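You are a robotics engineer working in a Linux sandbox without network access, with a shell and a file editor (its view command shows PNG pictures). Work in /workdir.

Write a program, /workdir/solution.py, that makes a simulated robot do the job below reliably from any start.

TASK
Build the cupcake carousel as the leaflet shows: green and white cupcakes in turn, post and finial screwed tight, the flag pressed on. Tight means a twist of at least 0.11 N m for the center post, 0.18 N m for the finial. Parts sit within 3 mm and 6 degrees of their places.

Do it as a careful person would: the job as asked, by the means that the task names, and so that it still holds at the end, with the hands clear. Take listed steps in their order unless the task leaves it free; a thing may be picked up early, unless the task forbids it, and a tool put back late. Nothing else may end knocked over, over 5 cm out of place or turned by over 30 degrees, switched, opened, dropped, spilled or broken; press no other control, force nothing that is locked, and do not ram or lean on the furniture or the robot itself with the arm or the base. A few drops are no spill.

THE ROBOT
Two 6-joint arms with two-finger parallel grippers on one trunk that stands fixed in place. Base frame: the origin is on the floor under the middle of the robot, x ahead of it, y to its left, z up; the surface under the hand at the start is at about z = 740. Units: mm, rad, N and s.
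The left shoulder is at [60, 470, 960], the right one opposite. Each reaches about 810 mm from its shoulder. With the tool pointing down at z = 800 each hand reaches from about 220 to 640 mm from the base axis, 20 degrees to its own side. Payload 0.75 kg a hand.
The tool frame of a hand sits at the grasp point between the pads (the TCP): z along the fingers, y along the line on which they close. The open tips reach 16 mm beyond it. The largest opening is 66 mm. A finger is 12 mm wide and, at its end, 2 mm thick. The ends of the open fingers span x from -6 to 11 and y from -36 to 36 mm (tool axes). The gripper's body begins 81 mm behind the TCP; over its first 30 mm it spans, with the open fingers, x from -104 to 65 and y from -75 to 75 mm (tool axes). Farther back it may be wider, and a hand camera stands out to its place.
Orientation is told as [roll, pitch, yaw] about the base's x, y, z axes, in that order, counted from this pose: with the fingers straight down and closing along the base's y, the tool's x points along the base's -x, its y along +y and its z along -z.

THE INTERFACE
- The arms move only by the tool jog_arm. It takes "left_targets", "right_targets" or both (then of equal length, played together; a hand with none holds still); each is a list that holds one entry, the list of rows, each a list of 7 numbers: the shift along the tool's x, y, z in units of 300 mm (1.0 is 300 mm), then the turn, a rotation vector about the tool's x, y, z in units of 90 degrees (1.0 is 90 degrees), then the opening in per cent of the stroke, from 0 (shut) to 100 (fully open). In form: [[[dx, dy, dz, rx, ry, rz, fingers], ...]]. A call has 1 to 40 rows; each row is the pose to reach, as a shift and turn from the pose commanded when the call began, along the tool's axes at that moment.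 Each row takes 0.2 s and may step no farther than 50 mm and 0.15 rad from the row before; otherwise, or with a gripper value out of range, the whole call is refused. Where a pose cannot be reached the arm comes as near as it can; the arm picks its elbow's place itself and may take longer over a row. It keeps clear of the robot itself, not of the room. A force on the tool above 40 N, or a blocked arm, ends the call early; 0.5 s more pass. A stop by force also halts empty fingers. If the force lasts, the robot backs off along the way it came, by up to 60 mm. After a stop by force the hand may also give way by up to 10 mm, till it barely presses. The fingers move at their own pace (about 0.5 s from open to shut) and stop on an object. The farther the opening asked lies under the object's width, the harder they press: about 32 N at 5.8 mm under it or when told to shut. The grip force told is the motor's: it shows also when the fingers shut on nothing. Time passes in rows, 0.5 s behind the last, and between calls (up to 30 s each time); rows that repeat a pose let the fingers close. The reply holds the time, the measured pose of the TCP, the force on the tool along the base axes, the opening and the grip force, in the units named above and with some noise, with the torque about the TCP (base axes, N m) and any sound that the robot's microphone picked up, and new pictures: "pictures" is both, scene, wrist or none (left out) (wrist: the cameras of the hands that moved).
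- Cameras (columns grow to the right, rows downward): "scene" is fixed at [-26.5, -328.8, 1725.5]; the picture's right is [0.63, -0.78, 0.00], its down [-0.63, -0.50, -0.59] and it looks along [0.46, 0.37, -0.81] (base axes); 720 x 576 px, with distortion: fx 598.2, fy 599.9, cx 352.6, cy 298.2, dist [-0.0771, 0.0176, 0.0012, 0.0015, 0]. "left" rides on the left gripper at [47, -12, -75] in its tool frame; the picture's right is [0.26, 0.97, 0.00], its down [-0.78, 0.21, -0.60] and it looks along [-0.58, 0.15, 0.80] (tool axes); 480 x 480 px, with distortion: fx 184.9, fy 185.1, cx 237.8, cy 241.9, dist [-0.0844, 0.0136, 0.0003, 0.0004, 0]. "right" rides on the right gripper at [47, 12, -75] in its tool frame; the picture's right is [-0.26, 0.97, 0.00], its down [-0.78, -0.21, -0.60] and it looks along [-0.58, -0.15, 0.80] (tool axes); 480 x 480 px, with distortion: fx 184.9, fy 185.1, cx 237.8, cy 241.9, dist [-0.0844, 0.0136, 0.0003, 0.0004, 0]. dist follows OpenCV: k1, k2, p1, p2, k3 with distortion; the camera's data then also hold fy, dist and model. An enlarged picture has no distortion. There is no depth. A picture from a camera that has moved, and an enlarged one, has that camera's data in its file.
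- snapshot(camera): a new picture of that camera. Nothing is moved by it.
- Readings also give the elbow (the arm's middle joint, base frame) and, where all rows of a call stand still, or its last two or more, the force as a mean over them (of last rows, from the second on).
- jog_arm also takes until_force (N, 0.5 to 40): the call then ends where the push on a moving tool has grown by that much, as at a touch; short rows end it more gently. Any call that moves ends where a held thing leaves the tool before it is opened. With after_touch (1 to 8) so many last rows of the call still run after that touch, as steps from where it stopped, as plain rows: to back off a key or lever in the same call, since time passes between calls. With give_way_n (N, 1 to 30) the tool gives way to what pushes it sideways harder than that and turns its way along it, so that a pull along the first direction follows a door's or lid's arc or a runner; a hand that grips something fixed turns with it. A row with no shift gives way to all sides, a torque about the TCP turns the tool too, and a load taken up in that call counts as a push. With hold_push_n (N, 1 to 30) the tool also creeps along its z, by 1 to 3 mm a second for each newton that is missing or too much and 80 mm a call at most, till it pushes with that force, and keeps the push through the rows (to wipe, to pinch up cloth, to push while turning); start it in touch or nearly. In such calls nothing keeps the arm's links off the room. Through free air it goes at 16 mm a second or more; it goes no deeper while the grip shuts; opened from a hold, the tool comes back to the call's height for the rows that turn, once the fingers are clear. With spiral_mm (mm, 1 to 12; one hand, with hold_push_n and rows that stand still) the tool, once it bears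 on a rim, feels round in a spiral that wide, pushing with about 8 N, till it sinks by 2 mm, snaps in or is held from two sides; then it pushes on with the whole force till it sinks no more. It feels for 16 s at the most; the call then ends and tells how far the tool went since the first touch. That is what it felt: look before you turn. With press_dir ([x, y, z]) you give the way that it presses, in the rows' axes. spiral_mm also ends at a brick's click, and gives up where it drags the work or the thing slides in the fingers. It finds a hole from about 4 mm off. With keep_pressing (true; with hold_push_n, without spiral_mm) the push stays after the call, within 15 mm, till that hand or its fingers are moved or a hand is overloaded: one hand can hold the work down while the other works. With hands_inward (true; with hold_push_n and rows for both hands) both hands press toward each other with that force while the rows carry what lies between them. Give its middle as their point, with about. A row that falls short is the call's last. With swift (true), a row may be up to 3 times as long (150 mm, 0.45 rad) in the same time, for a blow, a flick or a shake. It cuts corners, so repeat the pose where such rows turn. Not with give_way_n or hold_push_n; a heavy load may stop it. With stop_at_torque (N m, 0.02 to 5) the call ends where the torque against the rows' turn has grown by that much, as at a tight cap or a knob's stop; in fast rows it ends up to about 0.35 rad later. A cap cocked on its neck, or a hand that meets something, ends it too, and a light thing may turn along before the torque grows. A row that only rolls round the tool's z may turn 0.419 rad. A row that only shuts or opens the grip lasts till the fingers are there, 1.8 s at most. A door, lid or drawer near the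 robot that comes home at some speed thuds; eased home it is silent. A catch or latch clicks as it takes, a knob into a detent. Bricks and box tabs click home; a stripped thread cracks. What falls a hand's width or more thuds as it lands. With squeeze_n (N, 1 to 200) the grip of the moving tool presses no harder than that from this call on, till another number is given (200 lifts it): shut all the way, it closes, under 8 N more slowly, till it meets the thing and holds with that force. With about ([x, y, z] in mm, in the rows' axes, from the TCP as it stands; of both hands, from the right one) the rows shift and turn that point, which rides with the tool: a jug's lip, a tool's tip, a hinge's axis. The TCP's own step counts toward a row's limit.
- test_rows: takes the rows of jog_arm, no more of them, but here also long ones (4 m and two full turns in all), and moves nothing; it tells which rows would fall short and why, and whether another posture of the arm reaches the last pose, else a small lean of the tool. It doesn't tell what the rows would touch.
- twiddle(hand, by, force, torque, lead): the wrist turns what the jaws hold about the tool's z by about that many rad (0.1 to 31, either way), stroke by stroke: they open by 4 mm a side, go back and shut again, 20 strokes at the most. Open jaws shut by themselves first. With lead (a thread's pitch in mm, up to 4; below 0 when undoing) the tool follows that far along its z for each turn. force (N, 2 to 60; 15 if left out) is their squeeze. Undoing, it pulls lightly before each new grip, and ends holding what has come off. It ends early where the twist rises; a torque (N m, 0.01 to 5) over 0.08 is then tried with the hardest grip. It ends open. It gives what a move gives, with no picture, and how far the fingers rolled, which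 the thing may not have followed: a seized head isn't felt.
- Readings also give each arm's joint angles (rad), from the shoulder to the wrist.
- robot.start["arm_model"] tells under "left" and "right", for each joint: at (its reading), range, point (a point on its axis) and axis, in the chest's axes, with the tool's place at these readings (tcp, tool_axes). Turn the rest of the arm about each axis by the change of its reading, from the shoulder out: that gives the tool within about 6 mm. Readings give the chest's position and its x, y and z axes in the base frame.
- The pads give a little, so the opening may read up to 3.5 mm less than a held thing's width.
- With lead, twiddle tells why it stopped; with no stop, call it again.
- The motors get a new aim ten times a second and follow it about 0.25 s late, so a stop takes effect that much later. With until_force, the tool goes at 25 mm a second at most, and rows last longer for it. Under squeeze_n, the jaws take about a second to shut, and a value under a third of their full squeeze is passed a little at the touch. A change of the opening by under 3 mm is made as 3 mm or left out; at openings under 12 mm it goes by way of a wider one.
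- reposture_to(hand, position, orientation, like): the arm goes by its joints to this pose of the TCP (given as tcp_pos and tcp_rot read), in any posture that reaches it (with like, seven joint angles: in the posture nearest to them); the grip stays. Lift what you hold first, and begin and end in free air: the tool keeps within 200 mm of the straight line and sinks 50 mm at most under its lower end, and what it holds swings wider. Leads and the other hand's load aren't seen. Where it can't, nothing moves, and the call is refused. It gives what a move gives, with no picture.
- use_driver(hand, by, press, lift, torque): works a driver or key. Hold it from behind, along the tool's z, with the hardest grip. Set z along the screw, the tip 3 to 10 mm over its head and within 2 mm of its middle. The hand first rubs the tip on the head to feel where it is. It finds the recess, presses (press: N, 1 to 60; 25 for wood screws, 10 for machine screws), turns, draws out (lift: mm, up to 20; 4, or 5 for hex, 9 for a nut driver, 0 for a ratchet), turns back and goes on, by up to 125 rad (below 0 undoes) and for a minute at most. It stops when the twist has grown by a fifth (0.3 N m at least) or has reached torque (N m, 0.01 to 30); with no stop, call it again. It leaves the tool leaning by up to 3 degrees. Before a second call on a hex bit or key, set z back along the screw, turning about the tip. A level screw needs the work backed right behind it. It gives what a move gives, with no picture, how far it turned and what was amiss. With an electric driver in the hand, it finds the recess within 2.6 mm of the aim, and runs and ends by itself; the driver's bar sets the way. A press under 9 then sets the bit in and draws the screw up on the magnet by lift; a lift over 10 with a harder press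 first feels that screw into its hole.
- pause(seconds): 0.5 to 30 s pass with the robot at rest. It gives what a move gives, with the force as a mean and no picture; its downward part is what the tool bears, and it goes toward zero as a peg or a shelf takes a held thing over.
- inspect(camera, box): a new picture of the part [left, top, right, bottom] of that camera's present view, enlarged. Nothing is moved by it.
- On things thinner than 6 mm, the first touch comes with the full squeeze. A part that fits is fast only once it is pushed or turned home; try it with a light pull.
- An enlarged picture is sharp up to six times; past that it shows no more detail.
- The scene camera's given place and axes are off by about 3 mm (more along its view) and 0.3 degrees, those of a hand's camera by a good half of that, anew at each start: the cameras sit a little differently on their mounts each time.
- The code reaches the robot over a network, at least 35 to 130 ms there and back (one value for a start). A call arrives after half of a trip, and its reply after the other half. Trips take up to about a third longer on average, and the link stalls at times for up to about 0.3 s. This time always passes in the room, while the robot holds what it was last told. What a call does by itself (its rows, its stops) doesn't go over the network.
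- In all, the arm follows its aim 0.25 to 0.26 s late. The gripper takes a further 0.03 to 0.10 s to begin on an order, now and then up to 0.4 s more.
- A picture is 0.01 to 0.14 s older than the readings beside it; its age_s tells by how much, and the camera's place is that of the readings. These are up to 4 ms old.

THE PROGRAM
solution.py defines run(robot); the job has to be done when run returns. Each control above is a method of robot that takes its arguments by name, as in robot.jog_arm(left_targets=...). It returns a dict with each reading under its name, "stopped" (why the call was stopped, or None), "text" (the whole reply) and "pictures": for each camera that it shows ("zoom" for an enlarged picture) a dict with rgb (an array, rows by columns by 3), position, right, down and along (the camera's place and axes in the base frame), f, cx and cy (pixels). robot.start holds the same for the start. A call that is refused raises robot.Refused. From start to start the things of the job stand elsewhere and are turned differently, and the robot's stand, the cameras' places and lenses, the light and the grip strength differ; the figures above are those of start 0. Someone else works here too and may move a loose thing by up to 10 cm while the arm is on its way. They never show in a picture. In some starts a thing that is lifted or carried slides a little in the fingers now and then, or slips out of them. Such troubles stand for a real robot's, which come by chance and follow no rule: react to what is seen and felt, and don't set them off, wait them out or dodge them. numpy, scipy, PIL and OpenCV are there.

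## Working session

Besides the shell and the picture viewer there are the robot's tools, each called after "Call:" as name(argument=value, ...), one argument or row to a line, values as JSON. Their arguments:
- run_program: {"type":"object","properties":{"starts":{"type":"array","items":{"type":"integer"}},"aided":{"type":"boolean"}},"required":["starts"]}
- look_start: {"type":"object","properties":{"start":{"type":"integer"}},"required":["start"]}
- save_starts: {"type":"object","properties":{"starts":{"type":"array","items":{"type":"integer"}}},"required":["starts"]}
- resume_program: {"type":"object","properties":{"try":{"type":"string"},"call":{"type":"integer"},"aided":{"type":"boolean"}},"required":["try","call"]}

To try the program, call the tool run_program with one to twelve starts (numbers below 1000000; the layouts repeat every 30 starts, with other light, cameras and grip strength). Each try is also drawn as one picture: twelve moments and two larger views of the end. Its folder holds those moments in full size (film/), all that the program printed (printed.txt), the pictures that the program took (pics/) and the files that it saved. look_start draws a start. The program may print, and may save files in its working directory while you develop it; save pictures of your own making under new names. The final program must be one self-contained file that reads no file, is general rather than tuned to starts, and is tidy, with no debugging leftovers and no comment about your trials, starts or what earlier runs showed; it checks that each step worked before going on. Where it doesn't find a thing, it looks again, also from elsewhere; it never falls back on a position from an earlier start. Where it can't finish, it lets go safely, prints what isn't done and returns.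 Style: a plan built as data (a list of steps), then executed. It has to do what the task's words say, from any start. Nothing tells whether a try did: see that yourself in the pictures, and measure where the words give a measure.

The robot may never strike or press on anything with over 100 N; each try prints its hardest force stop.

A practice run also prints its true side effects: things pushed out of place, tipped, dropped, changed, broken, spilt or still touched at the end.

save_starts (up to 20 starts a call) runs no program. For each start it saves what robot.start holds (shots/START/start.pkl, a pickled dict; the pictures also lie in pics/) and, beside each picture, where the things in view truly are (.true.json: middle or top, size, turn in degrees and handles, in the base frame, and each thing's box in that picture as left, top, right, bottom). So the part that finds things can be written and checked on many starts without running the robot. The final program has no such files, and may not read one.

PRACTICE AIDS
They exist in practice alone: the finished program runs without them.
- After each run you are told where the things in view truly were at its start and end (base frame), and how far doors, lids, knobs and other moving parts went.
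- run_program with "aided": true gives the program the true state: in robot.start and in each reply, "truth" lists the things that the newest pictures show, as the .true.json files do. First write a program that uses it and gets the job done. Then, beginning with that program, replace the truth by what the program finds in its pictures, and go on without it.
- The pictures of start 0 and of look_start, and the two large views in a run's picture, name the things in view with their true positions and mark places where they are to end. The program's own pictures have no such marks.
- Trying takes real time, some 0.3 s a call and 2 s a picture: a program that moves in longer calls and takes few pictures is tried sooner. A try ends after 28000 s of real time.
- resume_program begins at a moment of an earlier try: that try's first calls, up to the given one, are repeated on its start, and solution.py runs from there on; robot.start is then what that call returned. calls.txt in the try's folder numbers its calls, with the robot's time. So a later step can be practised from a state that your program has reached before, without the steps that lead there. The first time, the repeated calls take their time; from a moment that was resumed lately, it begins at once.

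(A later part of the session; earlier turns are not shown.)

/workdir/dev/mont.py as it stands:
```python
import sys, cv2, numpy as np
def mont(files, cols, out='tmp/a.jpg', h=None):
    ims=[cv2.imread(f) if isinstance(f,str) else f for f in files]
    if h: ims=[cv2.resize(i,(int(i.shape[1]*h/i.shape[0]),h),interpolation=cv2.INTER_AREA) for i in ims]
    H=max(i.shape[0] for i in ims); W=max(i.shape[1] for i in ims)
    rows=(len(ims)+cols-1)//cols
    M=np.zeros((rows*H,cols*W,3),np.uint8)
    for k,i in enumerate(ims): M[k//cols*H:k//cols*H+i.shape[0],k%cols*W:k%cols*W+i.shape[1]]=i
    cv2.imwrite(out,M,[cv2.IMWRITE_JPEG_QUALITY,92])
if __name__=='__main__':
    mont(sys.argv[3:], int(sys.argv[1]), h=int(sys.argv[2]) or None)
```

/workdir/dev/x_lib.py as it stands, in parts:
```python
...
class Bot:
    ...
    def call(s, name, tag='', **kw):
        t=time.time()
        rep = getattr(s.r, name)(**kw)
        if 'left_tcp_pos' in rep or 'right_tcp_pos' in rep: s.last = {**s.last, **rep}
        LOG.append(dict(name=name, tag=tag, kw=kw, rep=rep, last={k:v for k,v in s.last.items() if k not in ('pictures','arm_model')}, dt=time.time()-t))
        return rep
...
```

```bash
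cd /workdir; cat > dev/a_geom.py <<'EOF'
import itertools

import cv2
import numpy as np
from scipy.spatial.transform import Rotation

# ---------------------------------------------------------------- geometry

X, Y, Z = np.eye(3)
DEG = np.pi / 180
TOOL_DOWN = np.diag([-1.0, 1.0, -1.0])


def unit(v):
    return v / np.linalg.norm(v, axis=-1, keepdims=True)


def turn(vector):
    return cv2.Rodrigues(np.asarray(vector, float))[0]


def turn_of(rotation):
    return Rotation.from_matrix(rotation).as_rotvec()


def frame(position=(0, 0, 0), rotation=np.eye(3)):
    pose = np.eye(4)
    pose[:3, :3], pose[:3, 3] = rotation, position
    return pose


def inverse(pose):
    return frame(-pose[:3, :3].T @ pose[:3, 3], pose[:3, :3].T)


def carry(pose, points):
    return np.asarray(points, float) @ pose[:3, :3].T + pose[:3, 3]


def nudge(change):
    """The pose made of a shift (first three numbers) and a turn (last three)."""
    return frame(change[:3], turn(change[3:]))


def change_of(pose):
    return np.r_[pose[:3, 3], turn_of(pose[:3, :3])]


def shifted(pose, shift):
    return frame(shift) @ pose


def spun(angle):
    return frame(rotation=turn(Z * angle))


def heading(vector):
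    return np.arctan2(vector[1], vector[0])


def level(angle):
    return np.array([np.cos(angle), np.sin(angle), 0.0])


def wrap(angle, period=2 * np.pi):
    return (angle + period / 2) % period - period / 2


def slant(pose):
    """The angle between a part's axis and the vertical."""
    return np.arccos(np.clip(pose[2, 2], -1, 1))


def swing(start, end):
    """The shortest rotation that takes one direction into another."""
    axis = np.cross(start, end)
    size = np.linalg.norm(axis)
    return turn(axis / max(size, 1e-12) * np.arctan2(size, start @ end))


def tool_axes(bearing, lean, roll=0.0):
    """Fingers pointing down, leaning towards a bearing, then rolled about themselves."""
    return turn(Z * bearing) @ turn(-Y * lean) @ TOOL_DOWN @ turn(Z * roll)

EOF
cat > dev/b_vision.py <<'EOF'

# ---------------------------------------------------------------- pictures and outlines

BRASS, WHITE, GREEN, STEEL, HOLE, CAKE, NOTHING = range(7)


class Shape:
    """A rigid part made of turned pieces: (x, y, material, [(radius, height), ...])."""

    def __init__(self, pieces, lines=()):
        faces, rims = [], []
        for x, y, material, profile in pieces:
            profile = np.array(profile, float)
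            steps = np.diff(profile, axis=0)
            normals = unit(np.c_[steps[:, 1], -steps[:, 0]])
            for (r0, z0), (r1, z1) in zip(profile, profile[1:]):
                faces.append((x, y, r0, z0, r1, z1 + 0.01 * (z1 == z0), material))
            for k in range(1, len(profile) - 1):
                rims.append((x, y, *profile[k], *normals[k - 1], *normals[k], material))
        self.faces, self.rims, self.lines = np.array(faces), np.array(rims), lines

    def cast(self, eye, rays):
        """Distance and material of the first surface along each unit ray."""
        x, y, r0, z0, r1, z1, material = self.faces.T
        slope = (r1 - r0) / (z1 - z0)
        ex, ey, er = eye[0] - x, eye[1] - y, r0 + slope * (eye[2] - z0)
        dx, dy, dz = rays.T[:, :, None]
        a = dx * dx + dy * dy - (slope * dz) ** 2
        b = dx * ex + dy * ey - slope * dz * er
        square = b * b - a * (ex * ex + ey * ey - er * er)
        root = np.sqrt(np.maximum(square, 0))
        nearest = np.full(a.shape, np.inf)
        for distance in ((-b - root) / a, (-b + root) / a):
            z = eye[2] + distance * dz
            hit = (square > 0) & (distance > 0) & ((z - z0) * (z - z1) <= 0)
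            nearest = np.where(hit, np.minimum(nearest, distance), nearest)
        first = nearest.argmin(1)
        distance = nearest[np.arange(len(rays)), first]
        return distance, np.where(np.isfinite(distance), material[first], NOTHING).astype(int)

    def outline(self, eye, spacing):
        """Rows of point, tangent, outward direction and material along the silhouette."""
        rows = []

        def add(points, tangents, outward, material):
            block = np.empty((len(points), 10))
            block[:, :3], block[:, 3:6], block[:, 6:9], block[:, 9] = points, tangents, outward, material
            rows.append(block)

        def add_line(start, end, outward, material):
            count = int(round(np.linalg.norm(end - start) / (spacing * np.linalg.norm(start - eye))))
            share = (np.arange(min(count, 150))[:, None] + 0.5) / max(min(count, 150), 1)
            add(start + share * (end - start), unit(end - start), outward, material)

        for x, y, r0, z0, r1, z1, material in self.faces:
            axis = np.array([x, y, 0])
            view = eye - axis
            cosine = (r0 + (view[2] - z0) * (r1 - r0) / (z1 - z0)) / np.hypot(*view[:2])
            if abs(cosine) < 1 and z1 > z0:
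                for side in (-1, 1):
                    out = level(heading(view) + side * np.arccos(cosine))
                    add_line(axis + r0 * out + z0 * Z, axis + r1 * out + z1 * Z,
                             unit(out * (z1 - z0) - Z * (r1 - r0)), material)
        for x, y, r, z, out0, up0, out1, up1, material in self.rims:
            middle = np.array([x, y, z])
            count = int(np.clip(2 * np.pi * r / (spacing * np.linalg.norm(middle - eye)), 8, 160))
            angles = np.arange(count) * 2 * np.pi / count
            out = np.c_[np.cos(angles), np.sin(angles), np.zeros(count)]
            points = middle + r * out
            below, above = out * out0 + Z * up0, out * out1 + Z * up1
            seen = ((eye - points) * below).sum(1) * ((eye - points) * above).sum(1) < 0
            add(points[seen], np.cross(Z, out)[seen], unit(below + above)[seen], material)
        for line in self.lines:
            add_line(*line)
        return np.vstack(rows)


class View:
    """A picture with its camera model and maps of how much each pixel looks like a material."""

    def __init__(self, picture, tint=np.ones(3)):
        axes = np.c_[picture["right"], picture["down"], picture["along"]]
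        self.pose = frame(picture["position"], Rotation.from_matrix(axes).as_matrix())
        self.focal = np.array([picture["f"], picture.get("fy", picture["f"])])
        self.centre = np.array([picture["cx"], picture["cy"]])
        self.distortion = np.array(picture.get("dist", np.zeros(5)), float)
        self.size = np.array(picture["rgb"].shape[1::-1])
        self.rgb = cv2.GaussianBlur(picture["rgb"].astype(np.float32), (0, 0), 0.8) / np.float32(tint)
        red, green, blue = np.log(self.rgb + 4).transpose(2, 0, 1)
        warm = red - blue
        self.looks = {
            BRASS: np.minimum(warm, 1.8) + 0.5 * np.minimum(green - red + 0.3, 0),
            WHITE: 0.7 * blue - 0.6 * np.abs(warm) - 0.6 * np.abs(green - red),
            GREEN: 1.2 * np.clip(green - red, -0.1, 0.9),
            STEEL: -np.abs(warm),
            HOLE: -0.7 * green,
            CAKE: green,
        }
        self.warm, self.leafy, self.light = warm, green - red, np.exp(green) - 4

    def pixels(self, points):
        """Pixels of points given in the camera's own axes."""
        flat = points[..., :2] / np.maximum(points[..., 2:], 1.0)
        if self.distortion.any():
            k1, k2, p1, p2, _ = self.distortion
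            x, y = flat[..., 0], flat[..., 1]
            r2 = x * x + y * y
            gain = 1 + k1 * r2 + k2 * r2 * r2
            flat = np.stack([x * gain + 2 * p1 * x * y + p2 * (r2 + 2 * x * x),
                             y * gain + p1 * (r2 + 2 * y * y) + 2 * p2 * x * y], -1)
        return flat * self.focal + self.centre

    def project(self, points):
        return self.pixels(carry(inverse(self.pose), points))

    def ray(self, pixel):
        matrix = np.array([[self.focal[0], 0, self.centre[0]], [0, self.focal[1], self.centre[1]], [0, 0, 1]])
        flat = cv2.undistortPoints(np.array(pixel, float).reshape(1, 1, 2), matrix, self.distortion)
        return unit(self.pose[:3, :3] @ np.r_[flat.ravel(), 1])

    def on_level(self, pixel, height):
        ray, eye = self.ray(pixel), self.pose[:3, 3]
        return eye + ray * (height - eye[2]) / ray[2]

    def inside(self, pixels, margin=2):
        return ((pixels >= margin) & (pixels <= self.size - 1 - margin)).all(-1)

    @staticmethod
    def sample(image, pixels):
        grid = np.float32(pixels).reshape(-1, pixels.shape[-2], 2)
        values = cv2.remap(image, grid[..., 0], grid[..., 1], cv2.INTER_LINEAR, borderMode=cv2.BORDER_REPLICATE)
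        return values.reshape(pixels.shape[:-1] + image.shape[2:])


class Outline:
    """The edges that a part should show in a view, and where the picture has them."""

    def __init__(self, view, shape, pose, others=(), spacing=5.0):
        self.view = view
        eye = inverse(pose)[:3, 3]
        rows = shape.outline(eye, spacing / view.focal[0])
        points = carry(pose, rows[:, :3])
        rows = rows[(points[:, 2] > 8) & view.inside(view.pixels(points), 4)]
        rays = rows[:, :3] - eye
        distance = np.linalg.norm(rays, axis=1)
        across = unit(np.cross(rays, rows[:, 3:6]))
        across *= np.sign((across * rows[:, 6:9]).sum(1))[:, None]
        keep = np.ones(len(rows), bool)
        for gap in (1.0, 3.5):
            beside = unit(rays + across * (gap * distance / view.focal[0])[:, None]) @ pose[:3, :3].T
            for other, other_pose in [(shape, pose), *others]:
                back = inverse(other_pose)
                depth, material = other.cast(back[:3, 3], beside @ back[:3, :3].T)
                keep &= (material != rows[:, 9]) & (depth > distance * (1 - 3 * gap / view.focal[0]) - 1.5)
        rows, across = rows[keep], across[keep]
        self.points, self.material = rows[:, :3], rows[:, 9].astype(int)
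        self.pixels = view.pixels(carry(pose, self.points))
        along = unit(view.pixels(carry(pose, self.points + 0.05 * rows[:, 3:6])) - self.pixels)
        out = view.pixels(carry(pose, self.points + 0.05 * across)) - self.pixels
        self.normals = along[:, ::-1] * [1, -1]
        self.normals *= np.sign((self.normals * out).sum(1))[:, None]
        self.found, self.weight = self.pixels, np.zeros(len(rows))

    def strips(self, offsets):
        """Pixels across each edge: three parallel lines of them."""
        along = self.normals[:, ::-1] * [1, -1]
        lines = self.pixels[:, None] + offsets[:, None] * self.normals[:, None]
        return np.array([lines + side * along[:, None] for side in (-1.5, 0, 1.5)])

    def search(self, reach):
        """Looks for each edge within so many pixels of where it should be."""
        if not len(self.points):
            return
        view, reach = self.view, int(np.ceil(reach))
        offsets = np.arange(-reach - 4, reach + 5.0)
        strips = self.strips(offsets)
        looks = np.zeros(strips.shape[1:3])
        for material in np.unique(self.material):
            own = self.material == material
            looks[own] = view.sample(view.looks[material], strips[:, own]).mean(0)
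        colours = view.sample(view.rgb, strips).mean(0)
        drop = (looks[:, 2:-6] + looks[:, 3:-5] - looks[:, 5:-3] - looks[:, 6:-2]) / 2
        best = (drop * np.exp(-0.5 * (offsets[4:-4] / (reach + 1.0)) ** 2)).argmax(1)
        rows = np.arange(len(best))
        strength = drop[rows, best]
        near = colours[rows[:, None], best[:, None] + np.arange(1, 8)]
        inner, outer = near[:, 0], near[:, -1]
        contrast = inner - outer
        share = ((near - outer[:, None]) * contrast[:, None]).sum(2) / ((contrast ** 2).sum(1)[:, None] + 1)
        offset = offsets[best + 4] + np.clip(np.clip(share, 0, 1).sum(1) - 3.5, -1.5, 1.5)
        self.found = self.pixels + offset[:, None] * self.normals
        behind_robot = (outer.max(1) < 62) & (outer.max(1) + 6 < 1.35 * (outer.min(1) + 6))
        self.weight = np.clip((strength - 0.08) / 0.2, 0, 1) * ~behind_robot * view.inside(self.found, 3)

    def misses(self, pose):
        return ((self.view.pixels(carry(pose, self.points)) - self.found) * self.normals).sum(1)

    def best_slide(self, reach):
        """The shift in the picture, of so many pixels at most, that fits the edges best."""
        step = max(1.0, reach / 14)
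        grid = np.arange(-reach, reach + 0.1, step)
        slides = np.array(list(itertools.product(grid, grid)))
        total = np.zeros(len(slides))
        for material in np.unique(self.material):
            own = np.flatnonzero(self.material == material)
            looks = cv2.GaussianBlur(self.view.looks[material], (0, 0), 0.6 * step)
            pixels, gap = self.pixels[own] + slides[:, None], (1.5 + 0.6 * step) * self.normals[own]
            drop = self.view.sample(looks, pixels - gap) - self.view.sample(looks, pixels + gap)
            total += np.clip(drop, -0.3, 0.5).sum(1)
        return slides[total.argmax()]


class Fit:
    """The outcome of fitting outlines: the unknowns, their spread, and each sighting's share of matched edges."""

    def __init__(self, values, spread, matched, outlines):
        self.values, self.spread, self.matched, self.outlines = values, spread, matched, outlines


def fit_outlines(sightings, prior, reaches=(12, 8, 5, 3, 3), start=None):
    """Finds the unknowns, near zero by the prior's covariance, that lay outlines on the pictures' edges.

    A sighting is (view, shape, pose in the camera as a function of the unknowns, things that may hide it).
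    """
    prior = np.diag(np.square(prior)) if np.ndim(prior) == 1 else prior
    sizes, directions = np.linalg.eigh(prior)
    basis = (directions * np.sqrt(np.maximum(sizes, 0)))[:, sizes > 1e-14]
    state = np.zeros(basis.shape[1]) if start is None else np.linalg.lstsq(basis, start, rcond=None)[0]
    probes = np.vstack([np.zeros(len(state)), 1e-4 * np.eye(len(state))])
    for reach in reaches:
        values = basis @ state
        outlines = [Outline(view, shape, pose(values), [(other, place(values)) for other, place in others])
                    for view, shape, pose, others in sightings]
        for outline in outlines:
            outline.search(reach)
        for tolerance in (reach, reach / 2, max(reach / 4, 0.8)):
            curvature, slope = np.eye(len(state)), state.copy()
            for outline, sighting in zip(outlines, sightings):
                misses = np.array([outline.misses(sighting[2](basis @ (state + probe))) for probe in probes])
                jacobian = (misses[1:] - misses[0]) / 1e-4
                weight = outline.weight / (1 + (misses[0] / tolerance) ** 2) ** 2
                weight /= max(1.0, reach / 3) ** 2 * (1 + outline.weight.sum() / 60)
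                curvature += (jacobian * weight) @ jacobian.T
                slope += (jacobian * weight) @ misses[0]
            state = state - np.linalg.solve(curvature, slope)
    values = basis @ state
    matched = [float((o.weight * (np.abs(o.misses(s[2](values))) < 1.6)).sum() / max(len(o.weight), 10))
               for o, s in zip(outlines, sightings)]
    return Fit(values, basis @ np.linalg.solve(curvature, basis.T), matched, outlines)

EOF
cat > dev/dbg.py <<'EOF'
import sys, pickle, glob, json, time
import numpy as np, cv2
np.set_printoptions(precision=2, suppress=True, linewidth=200)
sys.path.insert(0,'/workdir/dev')
from mont import mont
def load(*names):
    g={}
    for n in names: exec(compile(open(f'/workdir/dev/{n}.py').read(), f'/workdir/dev/{n}.py','exec'), g)
    return g
def draw(outlines, scale=1):
    v=outlines[0].view
    im=np.clip(v.rgb[...,::-1]*1.2,0,255).astype(np.uint8).copy()
    if scale!=1: im=cv2.resize(im,None,fx=scale,fy=scale,interpolation=cv2.INTER_CUBIC)
    for o in outlines:
        for p,f,w in zip(o.pixels,o.found,o.weight):
            q=((p+.5)*scale-.5); cv2.circle(im,tuple(int(x) for x in q*16),12,(255,0,0) if w>0.3 else (0,0,255),-1,cv2.LINE_AA,4)
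            if w>0.3 and np.linalg.norm(p-f)>1.2:
                q=((f+.5)*scale-.5); cv2.circle(im,tuple(int(x) for x in q*16),10,(0,255,255),-1,cv2.LINE_AA,4)
    return im
def shapefit(g, make, p0, views, poses, free_pose, iters=(10,6,4,3,3,3), sig=None, others=None, verbose=True):
    """joint fit of shape parameters and poses (object in camera) by re-generating outlines"""
    p=np.array(p0,float); poses=[P.copy() for P in poses]
    sig=np.ones(len(p))*3 if sig is None else np.array(sig,float)
    from scipy.spatial import cKDTree
    for reach in iters:
        sh=make(p); n=len(p); m=len(views)
        H=np.zeros((n+6*m,n+6*m)); b=np.zeros(n+6*m); outs=[]
        H[:n,:n]+=np.diag(1/sig**2); b[:n]+=(p-p0)/sig**2
        shs=[make(p+0.02*e) for e in np.eye(n)]
        for k,(v,P) in enumerate(zip(views,poses)):
            o=g['Outline'](v,sh,P,others[k] if others else (),spacing=4); o.search(reach); outs.append(o)
            r=o.misses(P); J=np.zeros((len(r),n+6*m))
            eye=g['inverse'](P)[:3,3]
            for i in range(n):
                q=shs[i].outline(eye,4/v.focal[0])[:,:3]
                d,j=cKDTree(q).query(o.points)
                J[:,i]=np.where(d<0.2,((v.pixels(g['carry'](P,q[j]))-o.pixels)*o.normals).sum(1)/0.02,0)
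            for i in range(6):
                e=np.zeros(6); e[i]=1e-4
                J[:,n+6*k+i]=(o.misses(P@g['nudge'](e))-r)/1e-4
            w=o.weight/(1+(r/max(reach/2,1))**2)**2
            H+=(J.T*w)@J; b+=(J.T*w)@r
            s=slice(n+6*k,n+6*k+6); H[s,s]+=np.diag(1/np.square(free_pose))
        d=-np.linalg.solve(H,b); p+=d[:n]
        poses=[P@g['nudge'](d[n+6*k:n+6*k+6]) for k,P in enumerate(poses)]
        if verbose: print(reach,p,[ '%.2f'%np.median(np.abs(o.misses(P))[o.weight>.3]) for o,P in zip(outs,poses)])
    return p,poses,outs
EOF
cat > tmp/fb.py <<'EOF'
import sys; sys.path.insert(0,'/workdir/dev')
from dbg import *
g=load('a_geom','b_vision'); globals().update(g)
def make(p):
    R,H,rr,ro,ri,rh,rb,rbi,sr,so,sh=p
    pcs=[(0,0,WHITE,[(0,-H),(R,-H),(R,-1.5),(R-1.5,0),(0,0)])]
    for k in range(6):
        x,y,_=rr*level((k+.5)*np.pi/3); pcs.append((x,y,BRASS,[(rbi,0),(rb,0),(ro,rh),(ri,rh),(rbi,0),(rb,0)]))
        x,y,_=sr*level(k*np.pi/3); pcs.append((x,y,BRASS,[(0,0),(so,0),(so,sh-.7),(so-.7,sh),(0,sh)]))
    return Shape(pcs)
p0=np.array([115,12,62,22,20,9,18,16,100,7.5,16.])
views=[];poses=[]
for s,stud,sock in ((1,(361,290),(651,300)),(4,(366,268),(636,350)),(6,(340,294),(625,258)),(7,(368,288),(661,305))):
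    L=pickle.load(open(f'runs/003_start{s}/log.pkl','rb'))
    v=View(L[3]['rep']['pictures']['zoom']); c=v.on_level(stud,752); d=v.on_level(sock,752)-c
    print(s,c,np.linalg.norm(d),heading(d)/DEG)
    views.append(v); poses.append(inverse(v.pose)@frame(c)@spun(heading(d)))
p,poses,outs=shapefit(g,make,p0,views,poses,[5,5,.01,1e-4,1e-4,.1],iters=(16,12,10,6,4,3,3,3))
for v,P in zip(views,poses): print(change_of(v.pose@P))
mont([draw([o]) for o in outs],2)
EOF
time python3 tmp/fb.py
```

```text
1 [492.     4.38 752.  ] 101.42336731858771 -31.31084394213888
4 [492.91  56.71 752.  ] 101.89013568076048 -31.32401060346318
6 [498.23  51.76 752.  ] 101.10485387388239 -151.53928752512883
7 [493.71 153.46 752.  ] 101.75290157504855 -31.133121517163673
16 [115.55  14.27  66.6   22.33  19.9    8.27  17.9   16.57 100.78   7.52  16.37] ['5.39', '5.36', '5.96', '6.00']
12 [115.78  14.07  67.57  23.02  20.55   8.44  17.87  17.32 100.97   7.61  17.43] ['1.35', '1.18', '2.17', '2.00']
10 [115.87  13.92  67.7   23.08  20.65   8.57  17.75  17.45 101.03   7.64  18.42] ['0.61', '0.46', '0.97', '0.73']
6 [115.9   14.05  67.73  23.09  20.66   8.51  17.82  17.39 101.06   7.66  18.73] ['0.64', '0.50', '0.67', '0.48']
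4 [115.89  14.18  67.74  23.1   20.67   8.44  17.83  17.32 101.09   7.67  18.76] ['0.65', '0.49', '0.59', '0.42']
3 [115.87  14.31  67.74  23.1   20.68   8.35  17.75  17.27 101.1    7.69  18.69] ['0.66', '0.47', '0.56', '0.40']
3 [115.85  14.43  67.75  23.1   20.68   8.29  17.65  17.23 101.11   7.7   18.64] ['0.63', '0.44', '0.55', '0.38']
3 [115.83  14.53  67.75  23.1   20.68   8.23  17.47  17.2  101.12   7.7   18.59] ['0.61', '0.41', '0.54', '0.36']
[492.61   5.46 751.91  -0.     0.    -0.52]
[492.81  57.56 751.95  -0.     0.    -0.53]
[499.18  49.93 752.07   0.    -0.    -2.62]
[494.71 154.78 752.05   0.     0.    -0.53]
real	0m3.224s
user	0m5.317s
sys	0m0.289s
```

View /workdir/tmp/a.jpg

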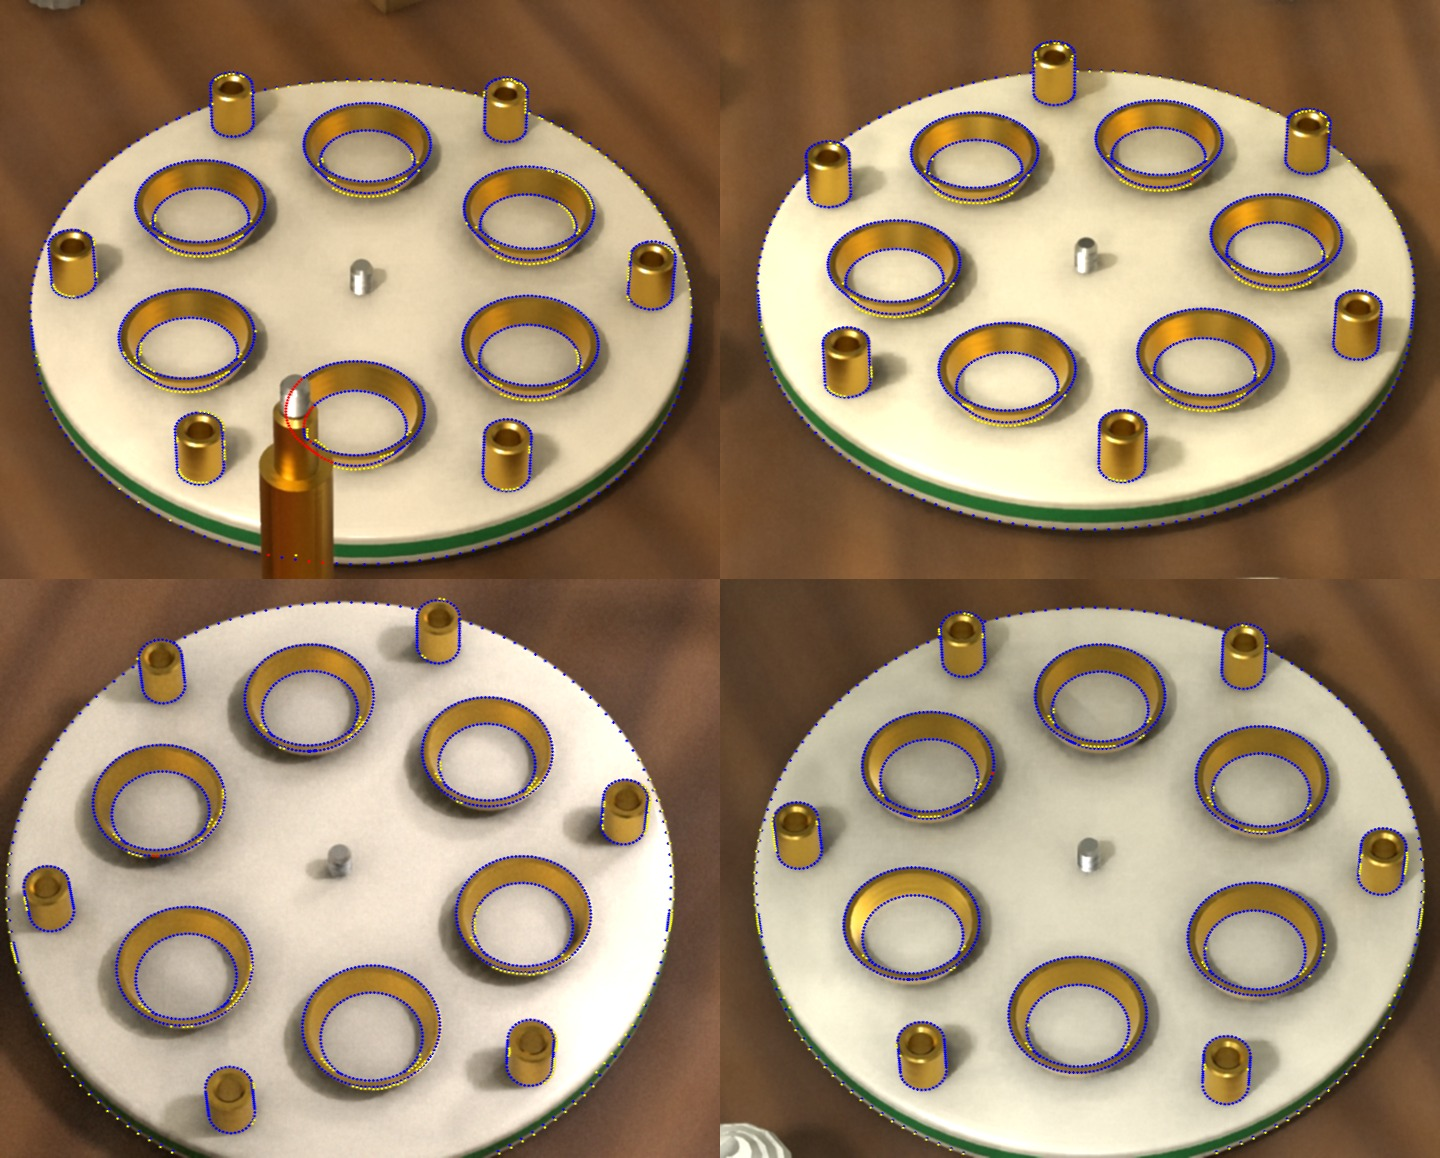

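```bash
cd /workdir; cat >> tmp/fb.py <<'EOF'
W=[v.pose@P for v,P in zip(views,poses)]
p=p*100/p[8]; p[6]=19.3; p[1]=15
for k in range(4):
    Wk=W[k]; Wk[:3,3]=views[k].on_level(views[k].project(Wk[:3,3]),756); poses[k]=inverse(views[k].pose)@Wk
def ac(v,Wk,sh):
    P=inverse(v.pose)@Wk
    o=Outline(v,sh,P); s=o.best_slide(45); 
    P=frame(rotation=turn([-s[1]/v.focal[0],s[0]/v.focal[0],0]))@P
    f=fit_outlines([(v,sh,lambda x:nudge(x)@P,[])],[8,8,8,.05,.05,.05],reaches=(16,12,8,5,3,3))
    P=nudge(f.values)@P
    print(s,f.matched, change_of(Wk@inverse(P)@inverse(v.pose))[3:]/DEG, (Wk@inverse(P))[:3,3]-v.pose[:3,3])
    return P
for k,s in enumerate((1,4,6,7)):
    L=pickle.load(open(f'runs/003_start{s}/log.pkl','rb'))
    for i in (8,13,18):
        v=View(L[i]['rep']['pictures']['zoom']); views.append(v); poses.append(ac(v,W[k],make(p)))
sig=np.ones(11)*2; sig[8]=.001
p,poses,outs=shapefit(g,make,p,views,poses,[5,5,5,.1,.1,.1],iters=(6,4,3,3,3),sig=sig)
for v,P in zip(views[:4],poses): print(change_of(v.pose@P)*[1,1,1,57.3,57.3,57.3])
mont([draw([o]) for o in outs[4:]],4)
EOF
time python3 tmp/fb.py | tail -22
```

```text
[494.71 154.78 752.05   0.     0.    -0.53]
[-3.21  6.43] [0.7838437379415064] [0.46 0.55 2.22] [-3.96  0.23 -2.66]
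[-3.21  9.64] [0.7982602311933175] [0.35 0.47 2.19] [-4.26  0.77 -2.5 ]
[ 6.43 12.86] [0.776700967495628] [-0.46  1.19  1.45] [-5.31 -2.25 -3.03]
[3.21 3.21] [0.8866946091628505] [-0.02 -0.62 -0.18] [-5.11 -0.17 -5.98]
[3.21 9.64] [0.8393296258795852] [ 0.01 -0.71 -0.26] [-6.41  0.46 -6.02]
[ 6.43 12.86] [0.7993360002747345] [-0.07 -0.72 -0.67] [-6.25  0.49 -6.1 ]
[16.07 -9.64] [0.867754940187035] [-2.92  0.61 -0.36] [ 4.92  0.77 -4.83]
[ 9.64 -6.43] [0.8215555692607205] [-3.02  0.96  0.35] [ 4.21  1.84 -4.91]
[-9.64 -6.43] [0.7949575482777836] [-2.44  0.24  2.31] [ 4.07  2.62 -3.14]
[ 0.   -3.21] [0.9174573187061157] [-1.06 -1.21  3.96] [-4.22 -2.74 -4.7 ]
[0. 0.] [0.7926808911680476] [-1.07 -1.19  3.97] [-4.73 -3.3  -4.91]
[22.5  0. ] [0.7959714424998053] [-2.75 -0.02  3.42] [-4.35 -3.98 -2.18]
6 [114.59  14.66  66.99  22.81  20.47   8.15  19.02  17.02 100.     7.62  18.38] ['0.25', '0.23', '0.41', '0.38', '0.42', '0.40', '0.35', '0.38', '0.37', '0.39', '0.39', '0.33', '0.36', '0.34', '0.32', '0.31']
4 [114.61  14.77  67.    22.81  20.49   8.16  18.99  17.   100.     7.64  18.35] ['0.29', '0.26', '0.33', '0.35', '0.44', '0.44', '0.33', '0.36', '0.37', '0.33', '0.37', '0.32', '0.34', '0.35', '0.34', '0.29']
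3 [114.61  14.83  67.    22.82  20.48   8.13  19.04  16.99 100.     7.65  18.32] ['0.28', '0.24', '0.30', '0.32', '0.41', '0.41', '0.30', '0.34', '0.35', '0.33', '0.35', '0.30', '0.34', '0.33', '0.32', '0.28']
3 [114.61  14.88  67.01  22.83  20.47   8.09  19.1   16.98 100.     7.66  18.28] ['0.27', '0.24', '0.31', '0.31', '0.40', '0.40', '0.29', '0.33', '0.33', '0.32', '0.34', '0.29', '0.32', '0.31', '0.31', '0.27']
3 [114.61  14.86  67.    22.84  20.46   8.09  19.08  16.97 100.     7.66  18.29] ['0.26', '0.24', '0.30', '0.30', '0.40', '0.39', '0.29', '0.33', '0.32', '0.32', '0.33', '0.28', '0.31', '0.31', '0.30', '0.27']
[489.82   0.29 757.54  -0.09   0.44 -29.93]
[491.82  49.9  758.67  -0.14   0.17 -30.05]
[ 495.78   57.68  766.01    0.11   -0.02 -149.9 ]
[490.23 145.79 766.24  -0.12   0.23 -30.11]
real	0m8.958s
user	0m15.968s
sys	0m0.328s
```

View /workdir/tmp/a.jpg

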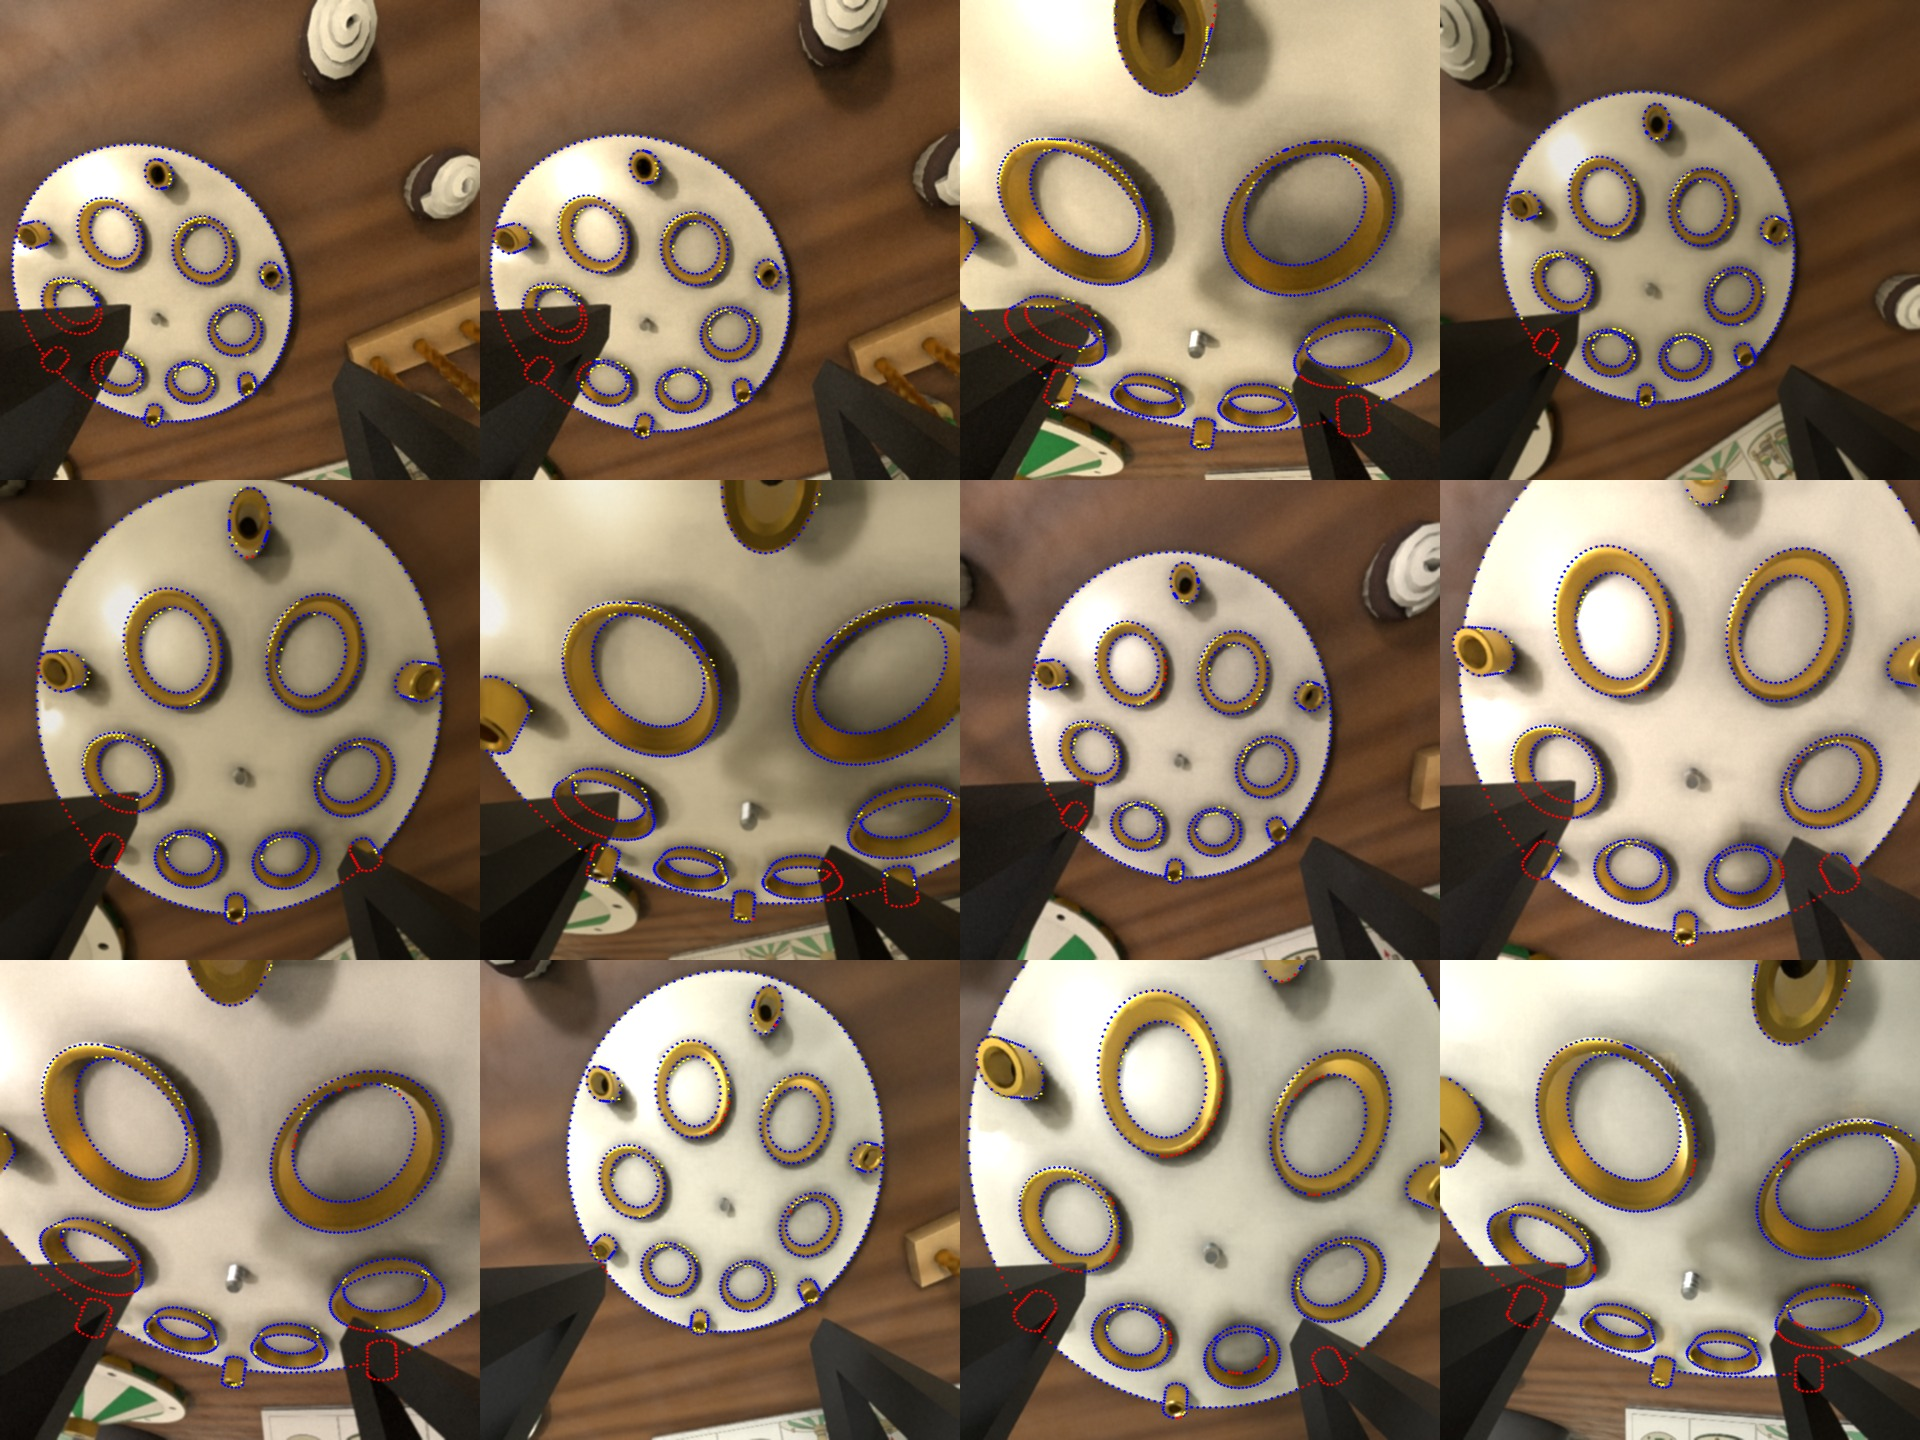

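```bash
cd /workdir; cat > dev/c_kin.py <<'EOF'

# ---------------------------------------------------------------- arm kinematics

UPPER_ARM, FOREARM, HAND_LENGTH = np.array([59.55, 0, 300.0]), 300.0, 199.75
FLANGE_TO_TOOL = np.array([[0, 0, 1.0], [0, 1, 0], [-1, 0, 0]])
JOINTS = [0, 1, 3, 4, 5, 6]


class Kinematics:
    """One arm's chain. Angles are waist, shoulder, elbow, forearm roll, wrist and hand roll."""

    def __init__(self, start, side):
        model = start["arm_model"][side]
        self.shoulder = np.array(model["point"][1]) + np.round(start["chest position"])
        self.mirror = np.sign(model["axis"][0][2])
        self.low, self.high = np.array(model["range"])[JOINTS].T

    def chain(self, angles):
        """The tool's pose, with a point on each joint's axis and that axis."""
        axes = [Z * self.mirror, Y, Y, X * self.mirror, Y, X * self.mirror]
        links = [0 * X, UPPER_ARM, 0 * X, FOREARM * X, 0 * X, HAND_LENGTH * X]
        position, rotation, points, directions = self.shoulder, np.eye(3), [], []
        for axis, link, angle in zip(axes, links, angles - np.array([0, 0, np.pi / 2, 0, 0, 0])):
            points.append(position)
            directions.append(rotation @ axis)
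            rotation = rotation @ turn(axis * angle)
            position = position + rotation @ link
        return frame(position, rotation @ FLANGE_TO_TOOL), np.array(points), np.array(directions)

    def pose(self, angles):
        return self.chain(angles)[0]

    def jacobian(self, angles):
        pose, points, axes = self.chain(angles)
        return np.c_[np.cross(axes, pose[:3, 3] - points), axes].T

    def solve(self, pose, near=None):
        """Joint angles for a tool pose, or None where it is out of reach."""
        wrist = pose[:3, 3] - HAND_LENGTH * pose[:3, 2] - self.shoulder
        upper, span = np.linalg.norm(UPPER_ARM), np.linalg.norm(wrist)
        if not 120 < span < upper + FOREARM - 0.5:
            return None
        kink = np.arctan2(UPPER_ARM[0], UPPER_ARM[2])
        rise = np.arcsin(wrist[2] / span) + np.arccos((upper ** 2 + span ** 2 - FOREARM ** 2) / (2 * upper * span))
        bend = np.arccos((span ** 2 - upper ** 2 - FOREARM ** 2) / (2 * upper * FOREARM))
        waist, shoulder, elbow = heading(wrist), np.pi / 2 - rise - kink, bend + kink
        rest = (turn(Z * waist) @ turn(Y * (shoulder + elbow - np.pi / 2))).T @ pose[:3, :3] @ FLANGE_TO_TOOL.T
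        options = []
        for flip in (1, -1):
            roll = np.arctan2(flip * rest[1, 0], -flip * rest[2, 0])
            spin = np.arctan2(flip * rest[0, 1], flip * rest[0, 2])
            pitch = flip * np.arccos(np.clip(rest[0, 0], -1, 1))
            options.append(np.array([waist * self.mirror, shoulder, elbow, roll * self.mirror, pitch,
                                     spin * self.mirror]))
        if near is None:
            return options[0]
        return min(options, key=lambda angles: np.abs(angles - near).sum())

    def leeway(self, angles):
        """How far the joints are from their ends and from a stretched elbow or wrist, in rad."""
        if angles is None:
            return -1.0
        return min((angles - self.low).min(), (self.high - angles).min(), (angles[2] - 0.3) / 2,
                   (abs(angles[4]) - 0.15) / 2)

EOF
cat > dev/x_lib2.py <<'EOF'
import pickle, time
np.set_printoptions(precision=2, suppress=True, linewidth=200)
LOG=[]
class Bot:
    def __init__(s, robot):
        s.r = robot; s.last = robot.start; s.grip={'left':100,'right':100}; s.cmd={}
        s.kin={h:Kinematics(robot.start,h) for h in s.grip}
        LOG.append(dict(name='start',tag='',kw={},rep=robot.start,last={k:v for k,v in s.last.items() if k not in ('pictures','arm_model')},cmd={}))
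    def call(s, name, tag='', **kw):
        rep = getattr(s.r, name)(**kw)
        if 'left_tcp_pos' in rep or 'right_tcp_pos' in rep: s.last = {**s.last, **rep}
        LOG.append(dict(name=name, tag=tag, kw=kw, rep=rep, cmd=dict(s.cmd), last={k:v for k,v in s.last.items() if k not in ('pictures','arm_model')}))
        return rep
    def q(s,h): return np.array(s.last[h+'_joint angles'])[JOINTS]
    def pose(s, h):
        return frame(s.last[h+'_tcp_pos'], Rotation.from_euler('xyz', s.last[h+'_tcp_rot']).as_matrix() @ TOOL_DOWN)
    def repost(s,h,T,tag='',like=None):
        s.cmd[h]=T
        kw={} if like is None else dict(like=[float(v) for v in np.insert(like,2,0)])
        return s.call('reposture_to',tag,hand=h,position=[float(v) for v in T[:3,3]],orientation=[float(v) for v in Rotation.from_matrix(T[:3,:3]@TOOL_DOWN).as_euler('xyz')],**kw)
    def rows(s,h,Ts,tag='',**kw):
        B=inverse(s.cmd[h]); s.cmd[h]=Ts[-1]
        rows=[[float(v) for v in np.r_[change_of(B@T)/([300]*3+[np.pi/2]*3),s.grip[h]]] for T in Ts]
        return s.call('jog_arm',tag,**{h+'_targets':[rows]},pictures='none',**kw)
    def joints(s,h,q,tag='',hold=0):
        k=s.kin[h]; q0=k.solve(s.cmd[h],s.q(h))
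        for n in range(1,200):
            Ts=[k.pose(q0+(q-q0)*i/n) for i in range(n+1)]
            ch=np.array([change_of(inverse(a)@b) for a,b in zip(Ts,Ts[1:])])
            if np.linalg.norm(ch[:,:3],axis=1).max()<35 and np.linalg.norm(ch[:,3:],axis=1).max()<.13: break
        Ts=Ts[1:]+[Ts[-1]]*hold
        while Ts: r=s.rows(h,Ts[:40],tag); Ts=Ts[40:]
        return r
def save():
    pickle.dump(LOG, open('log.pkl','wb'))
EOF
cat > dev/x2.py <<'EOF'
def run(robot):
    b=Bot(robot); rng=np.random.default_rng(int(robot.start['left_tcp_pos'][0]))
    for h in ('left','right'):
        print(change_of(inverse(b.kin[h].pose(b.q(h)))@b.pose(h)), b.kin[h].solve(b.pose(h))-b.q(h))
    r=b.repost('right',frame([200,-700,1050],tool_axes(-0.9,0))); print(r['text'][:60], change_of(inverse(b.cmd['right'])@b.pose('right')))
    h='left'; k=b.kin[h]
    b.repost(h,frame([400,100,1020],tool_axes(-0.8,0.3)))
    print(change_of(inverse(b.cmd[h])@b.pose(h)))
    c=View(robot.start['pictures']['scene'])
    for T in (frame([400,100,1020],tool_axes(-0.8,0.3)),frame([400,100,1020],tool_axes(-0.8,0.3,1.57)),frame([400,100,1020],tool_axes(-0.8,0.3,-1.57)),frame([450,50,1020],tool_axes(-0.8,1.2,0))):
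        b.joints(h,k.solve(T)); u,v=c.project(carry(T,[0,0,-90])); w=c.focal[0]*190/np.linalg.norm(T[:3,3]-c.pose[:3,3])
        b.call('inspect','shape',camera='scene',box=[int(max(u-w,0)),int(max(v-w*.8,0)),int(u+w),int(v+w*.8)])
    for T in (frame([470,80,1000],tool_axes(-0.8,0.5)),frame([400,400,960],tool_axes(-0.2,0.0))):
        q0=k.solve(T); b.joints(h,q0,'base')
        for d in [0.003*i for i in (1,2,3,4,5,6,8,10,8,6,4,2,0,-2,-4,-6,-8,-10,-8,-6,-4,-2,0)]:
            b.joints(h,q0+d*np.array([1,1,1,2,2,2]),'ramp')
        b.call('pause','pause',seconds=3)
        for i in range(20):
            b.joints(h,q0+rng.normal(size=6)*0.015,'rand')
        b.call('pause','pause',seconds=3)
        for i in range(6):
            q=q0+rng.normal(size=6)*0.01
            b.rows(h,[k.pose(q+a*np.array([1,1,1,2,2,2])*0.02) for a in (1,1,-.85,-.85,.7,.7,-.55,-.55,.4,.4,-.25,-.25,.1,.1,0)],'dither')
    save()
EOF
cat dev/a_geom.py dev/b_vision.py dev/c_kin.py dev/x_lib2.py dev/x2.py > solution.py
```

```text
(no output)
```

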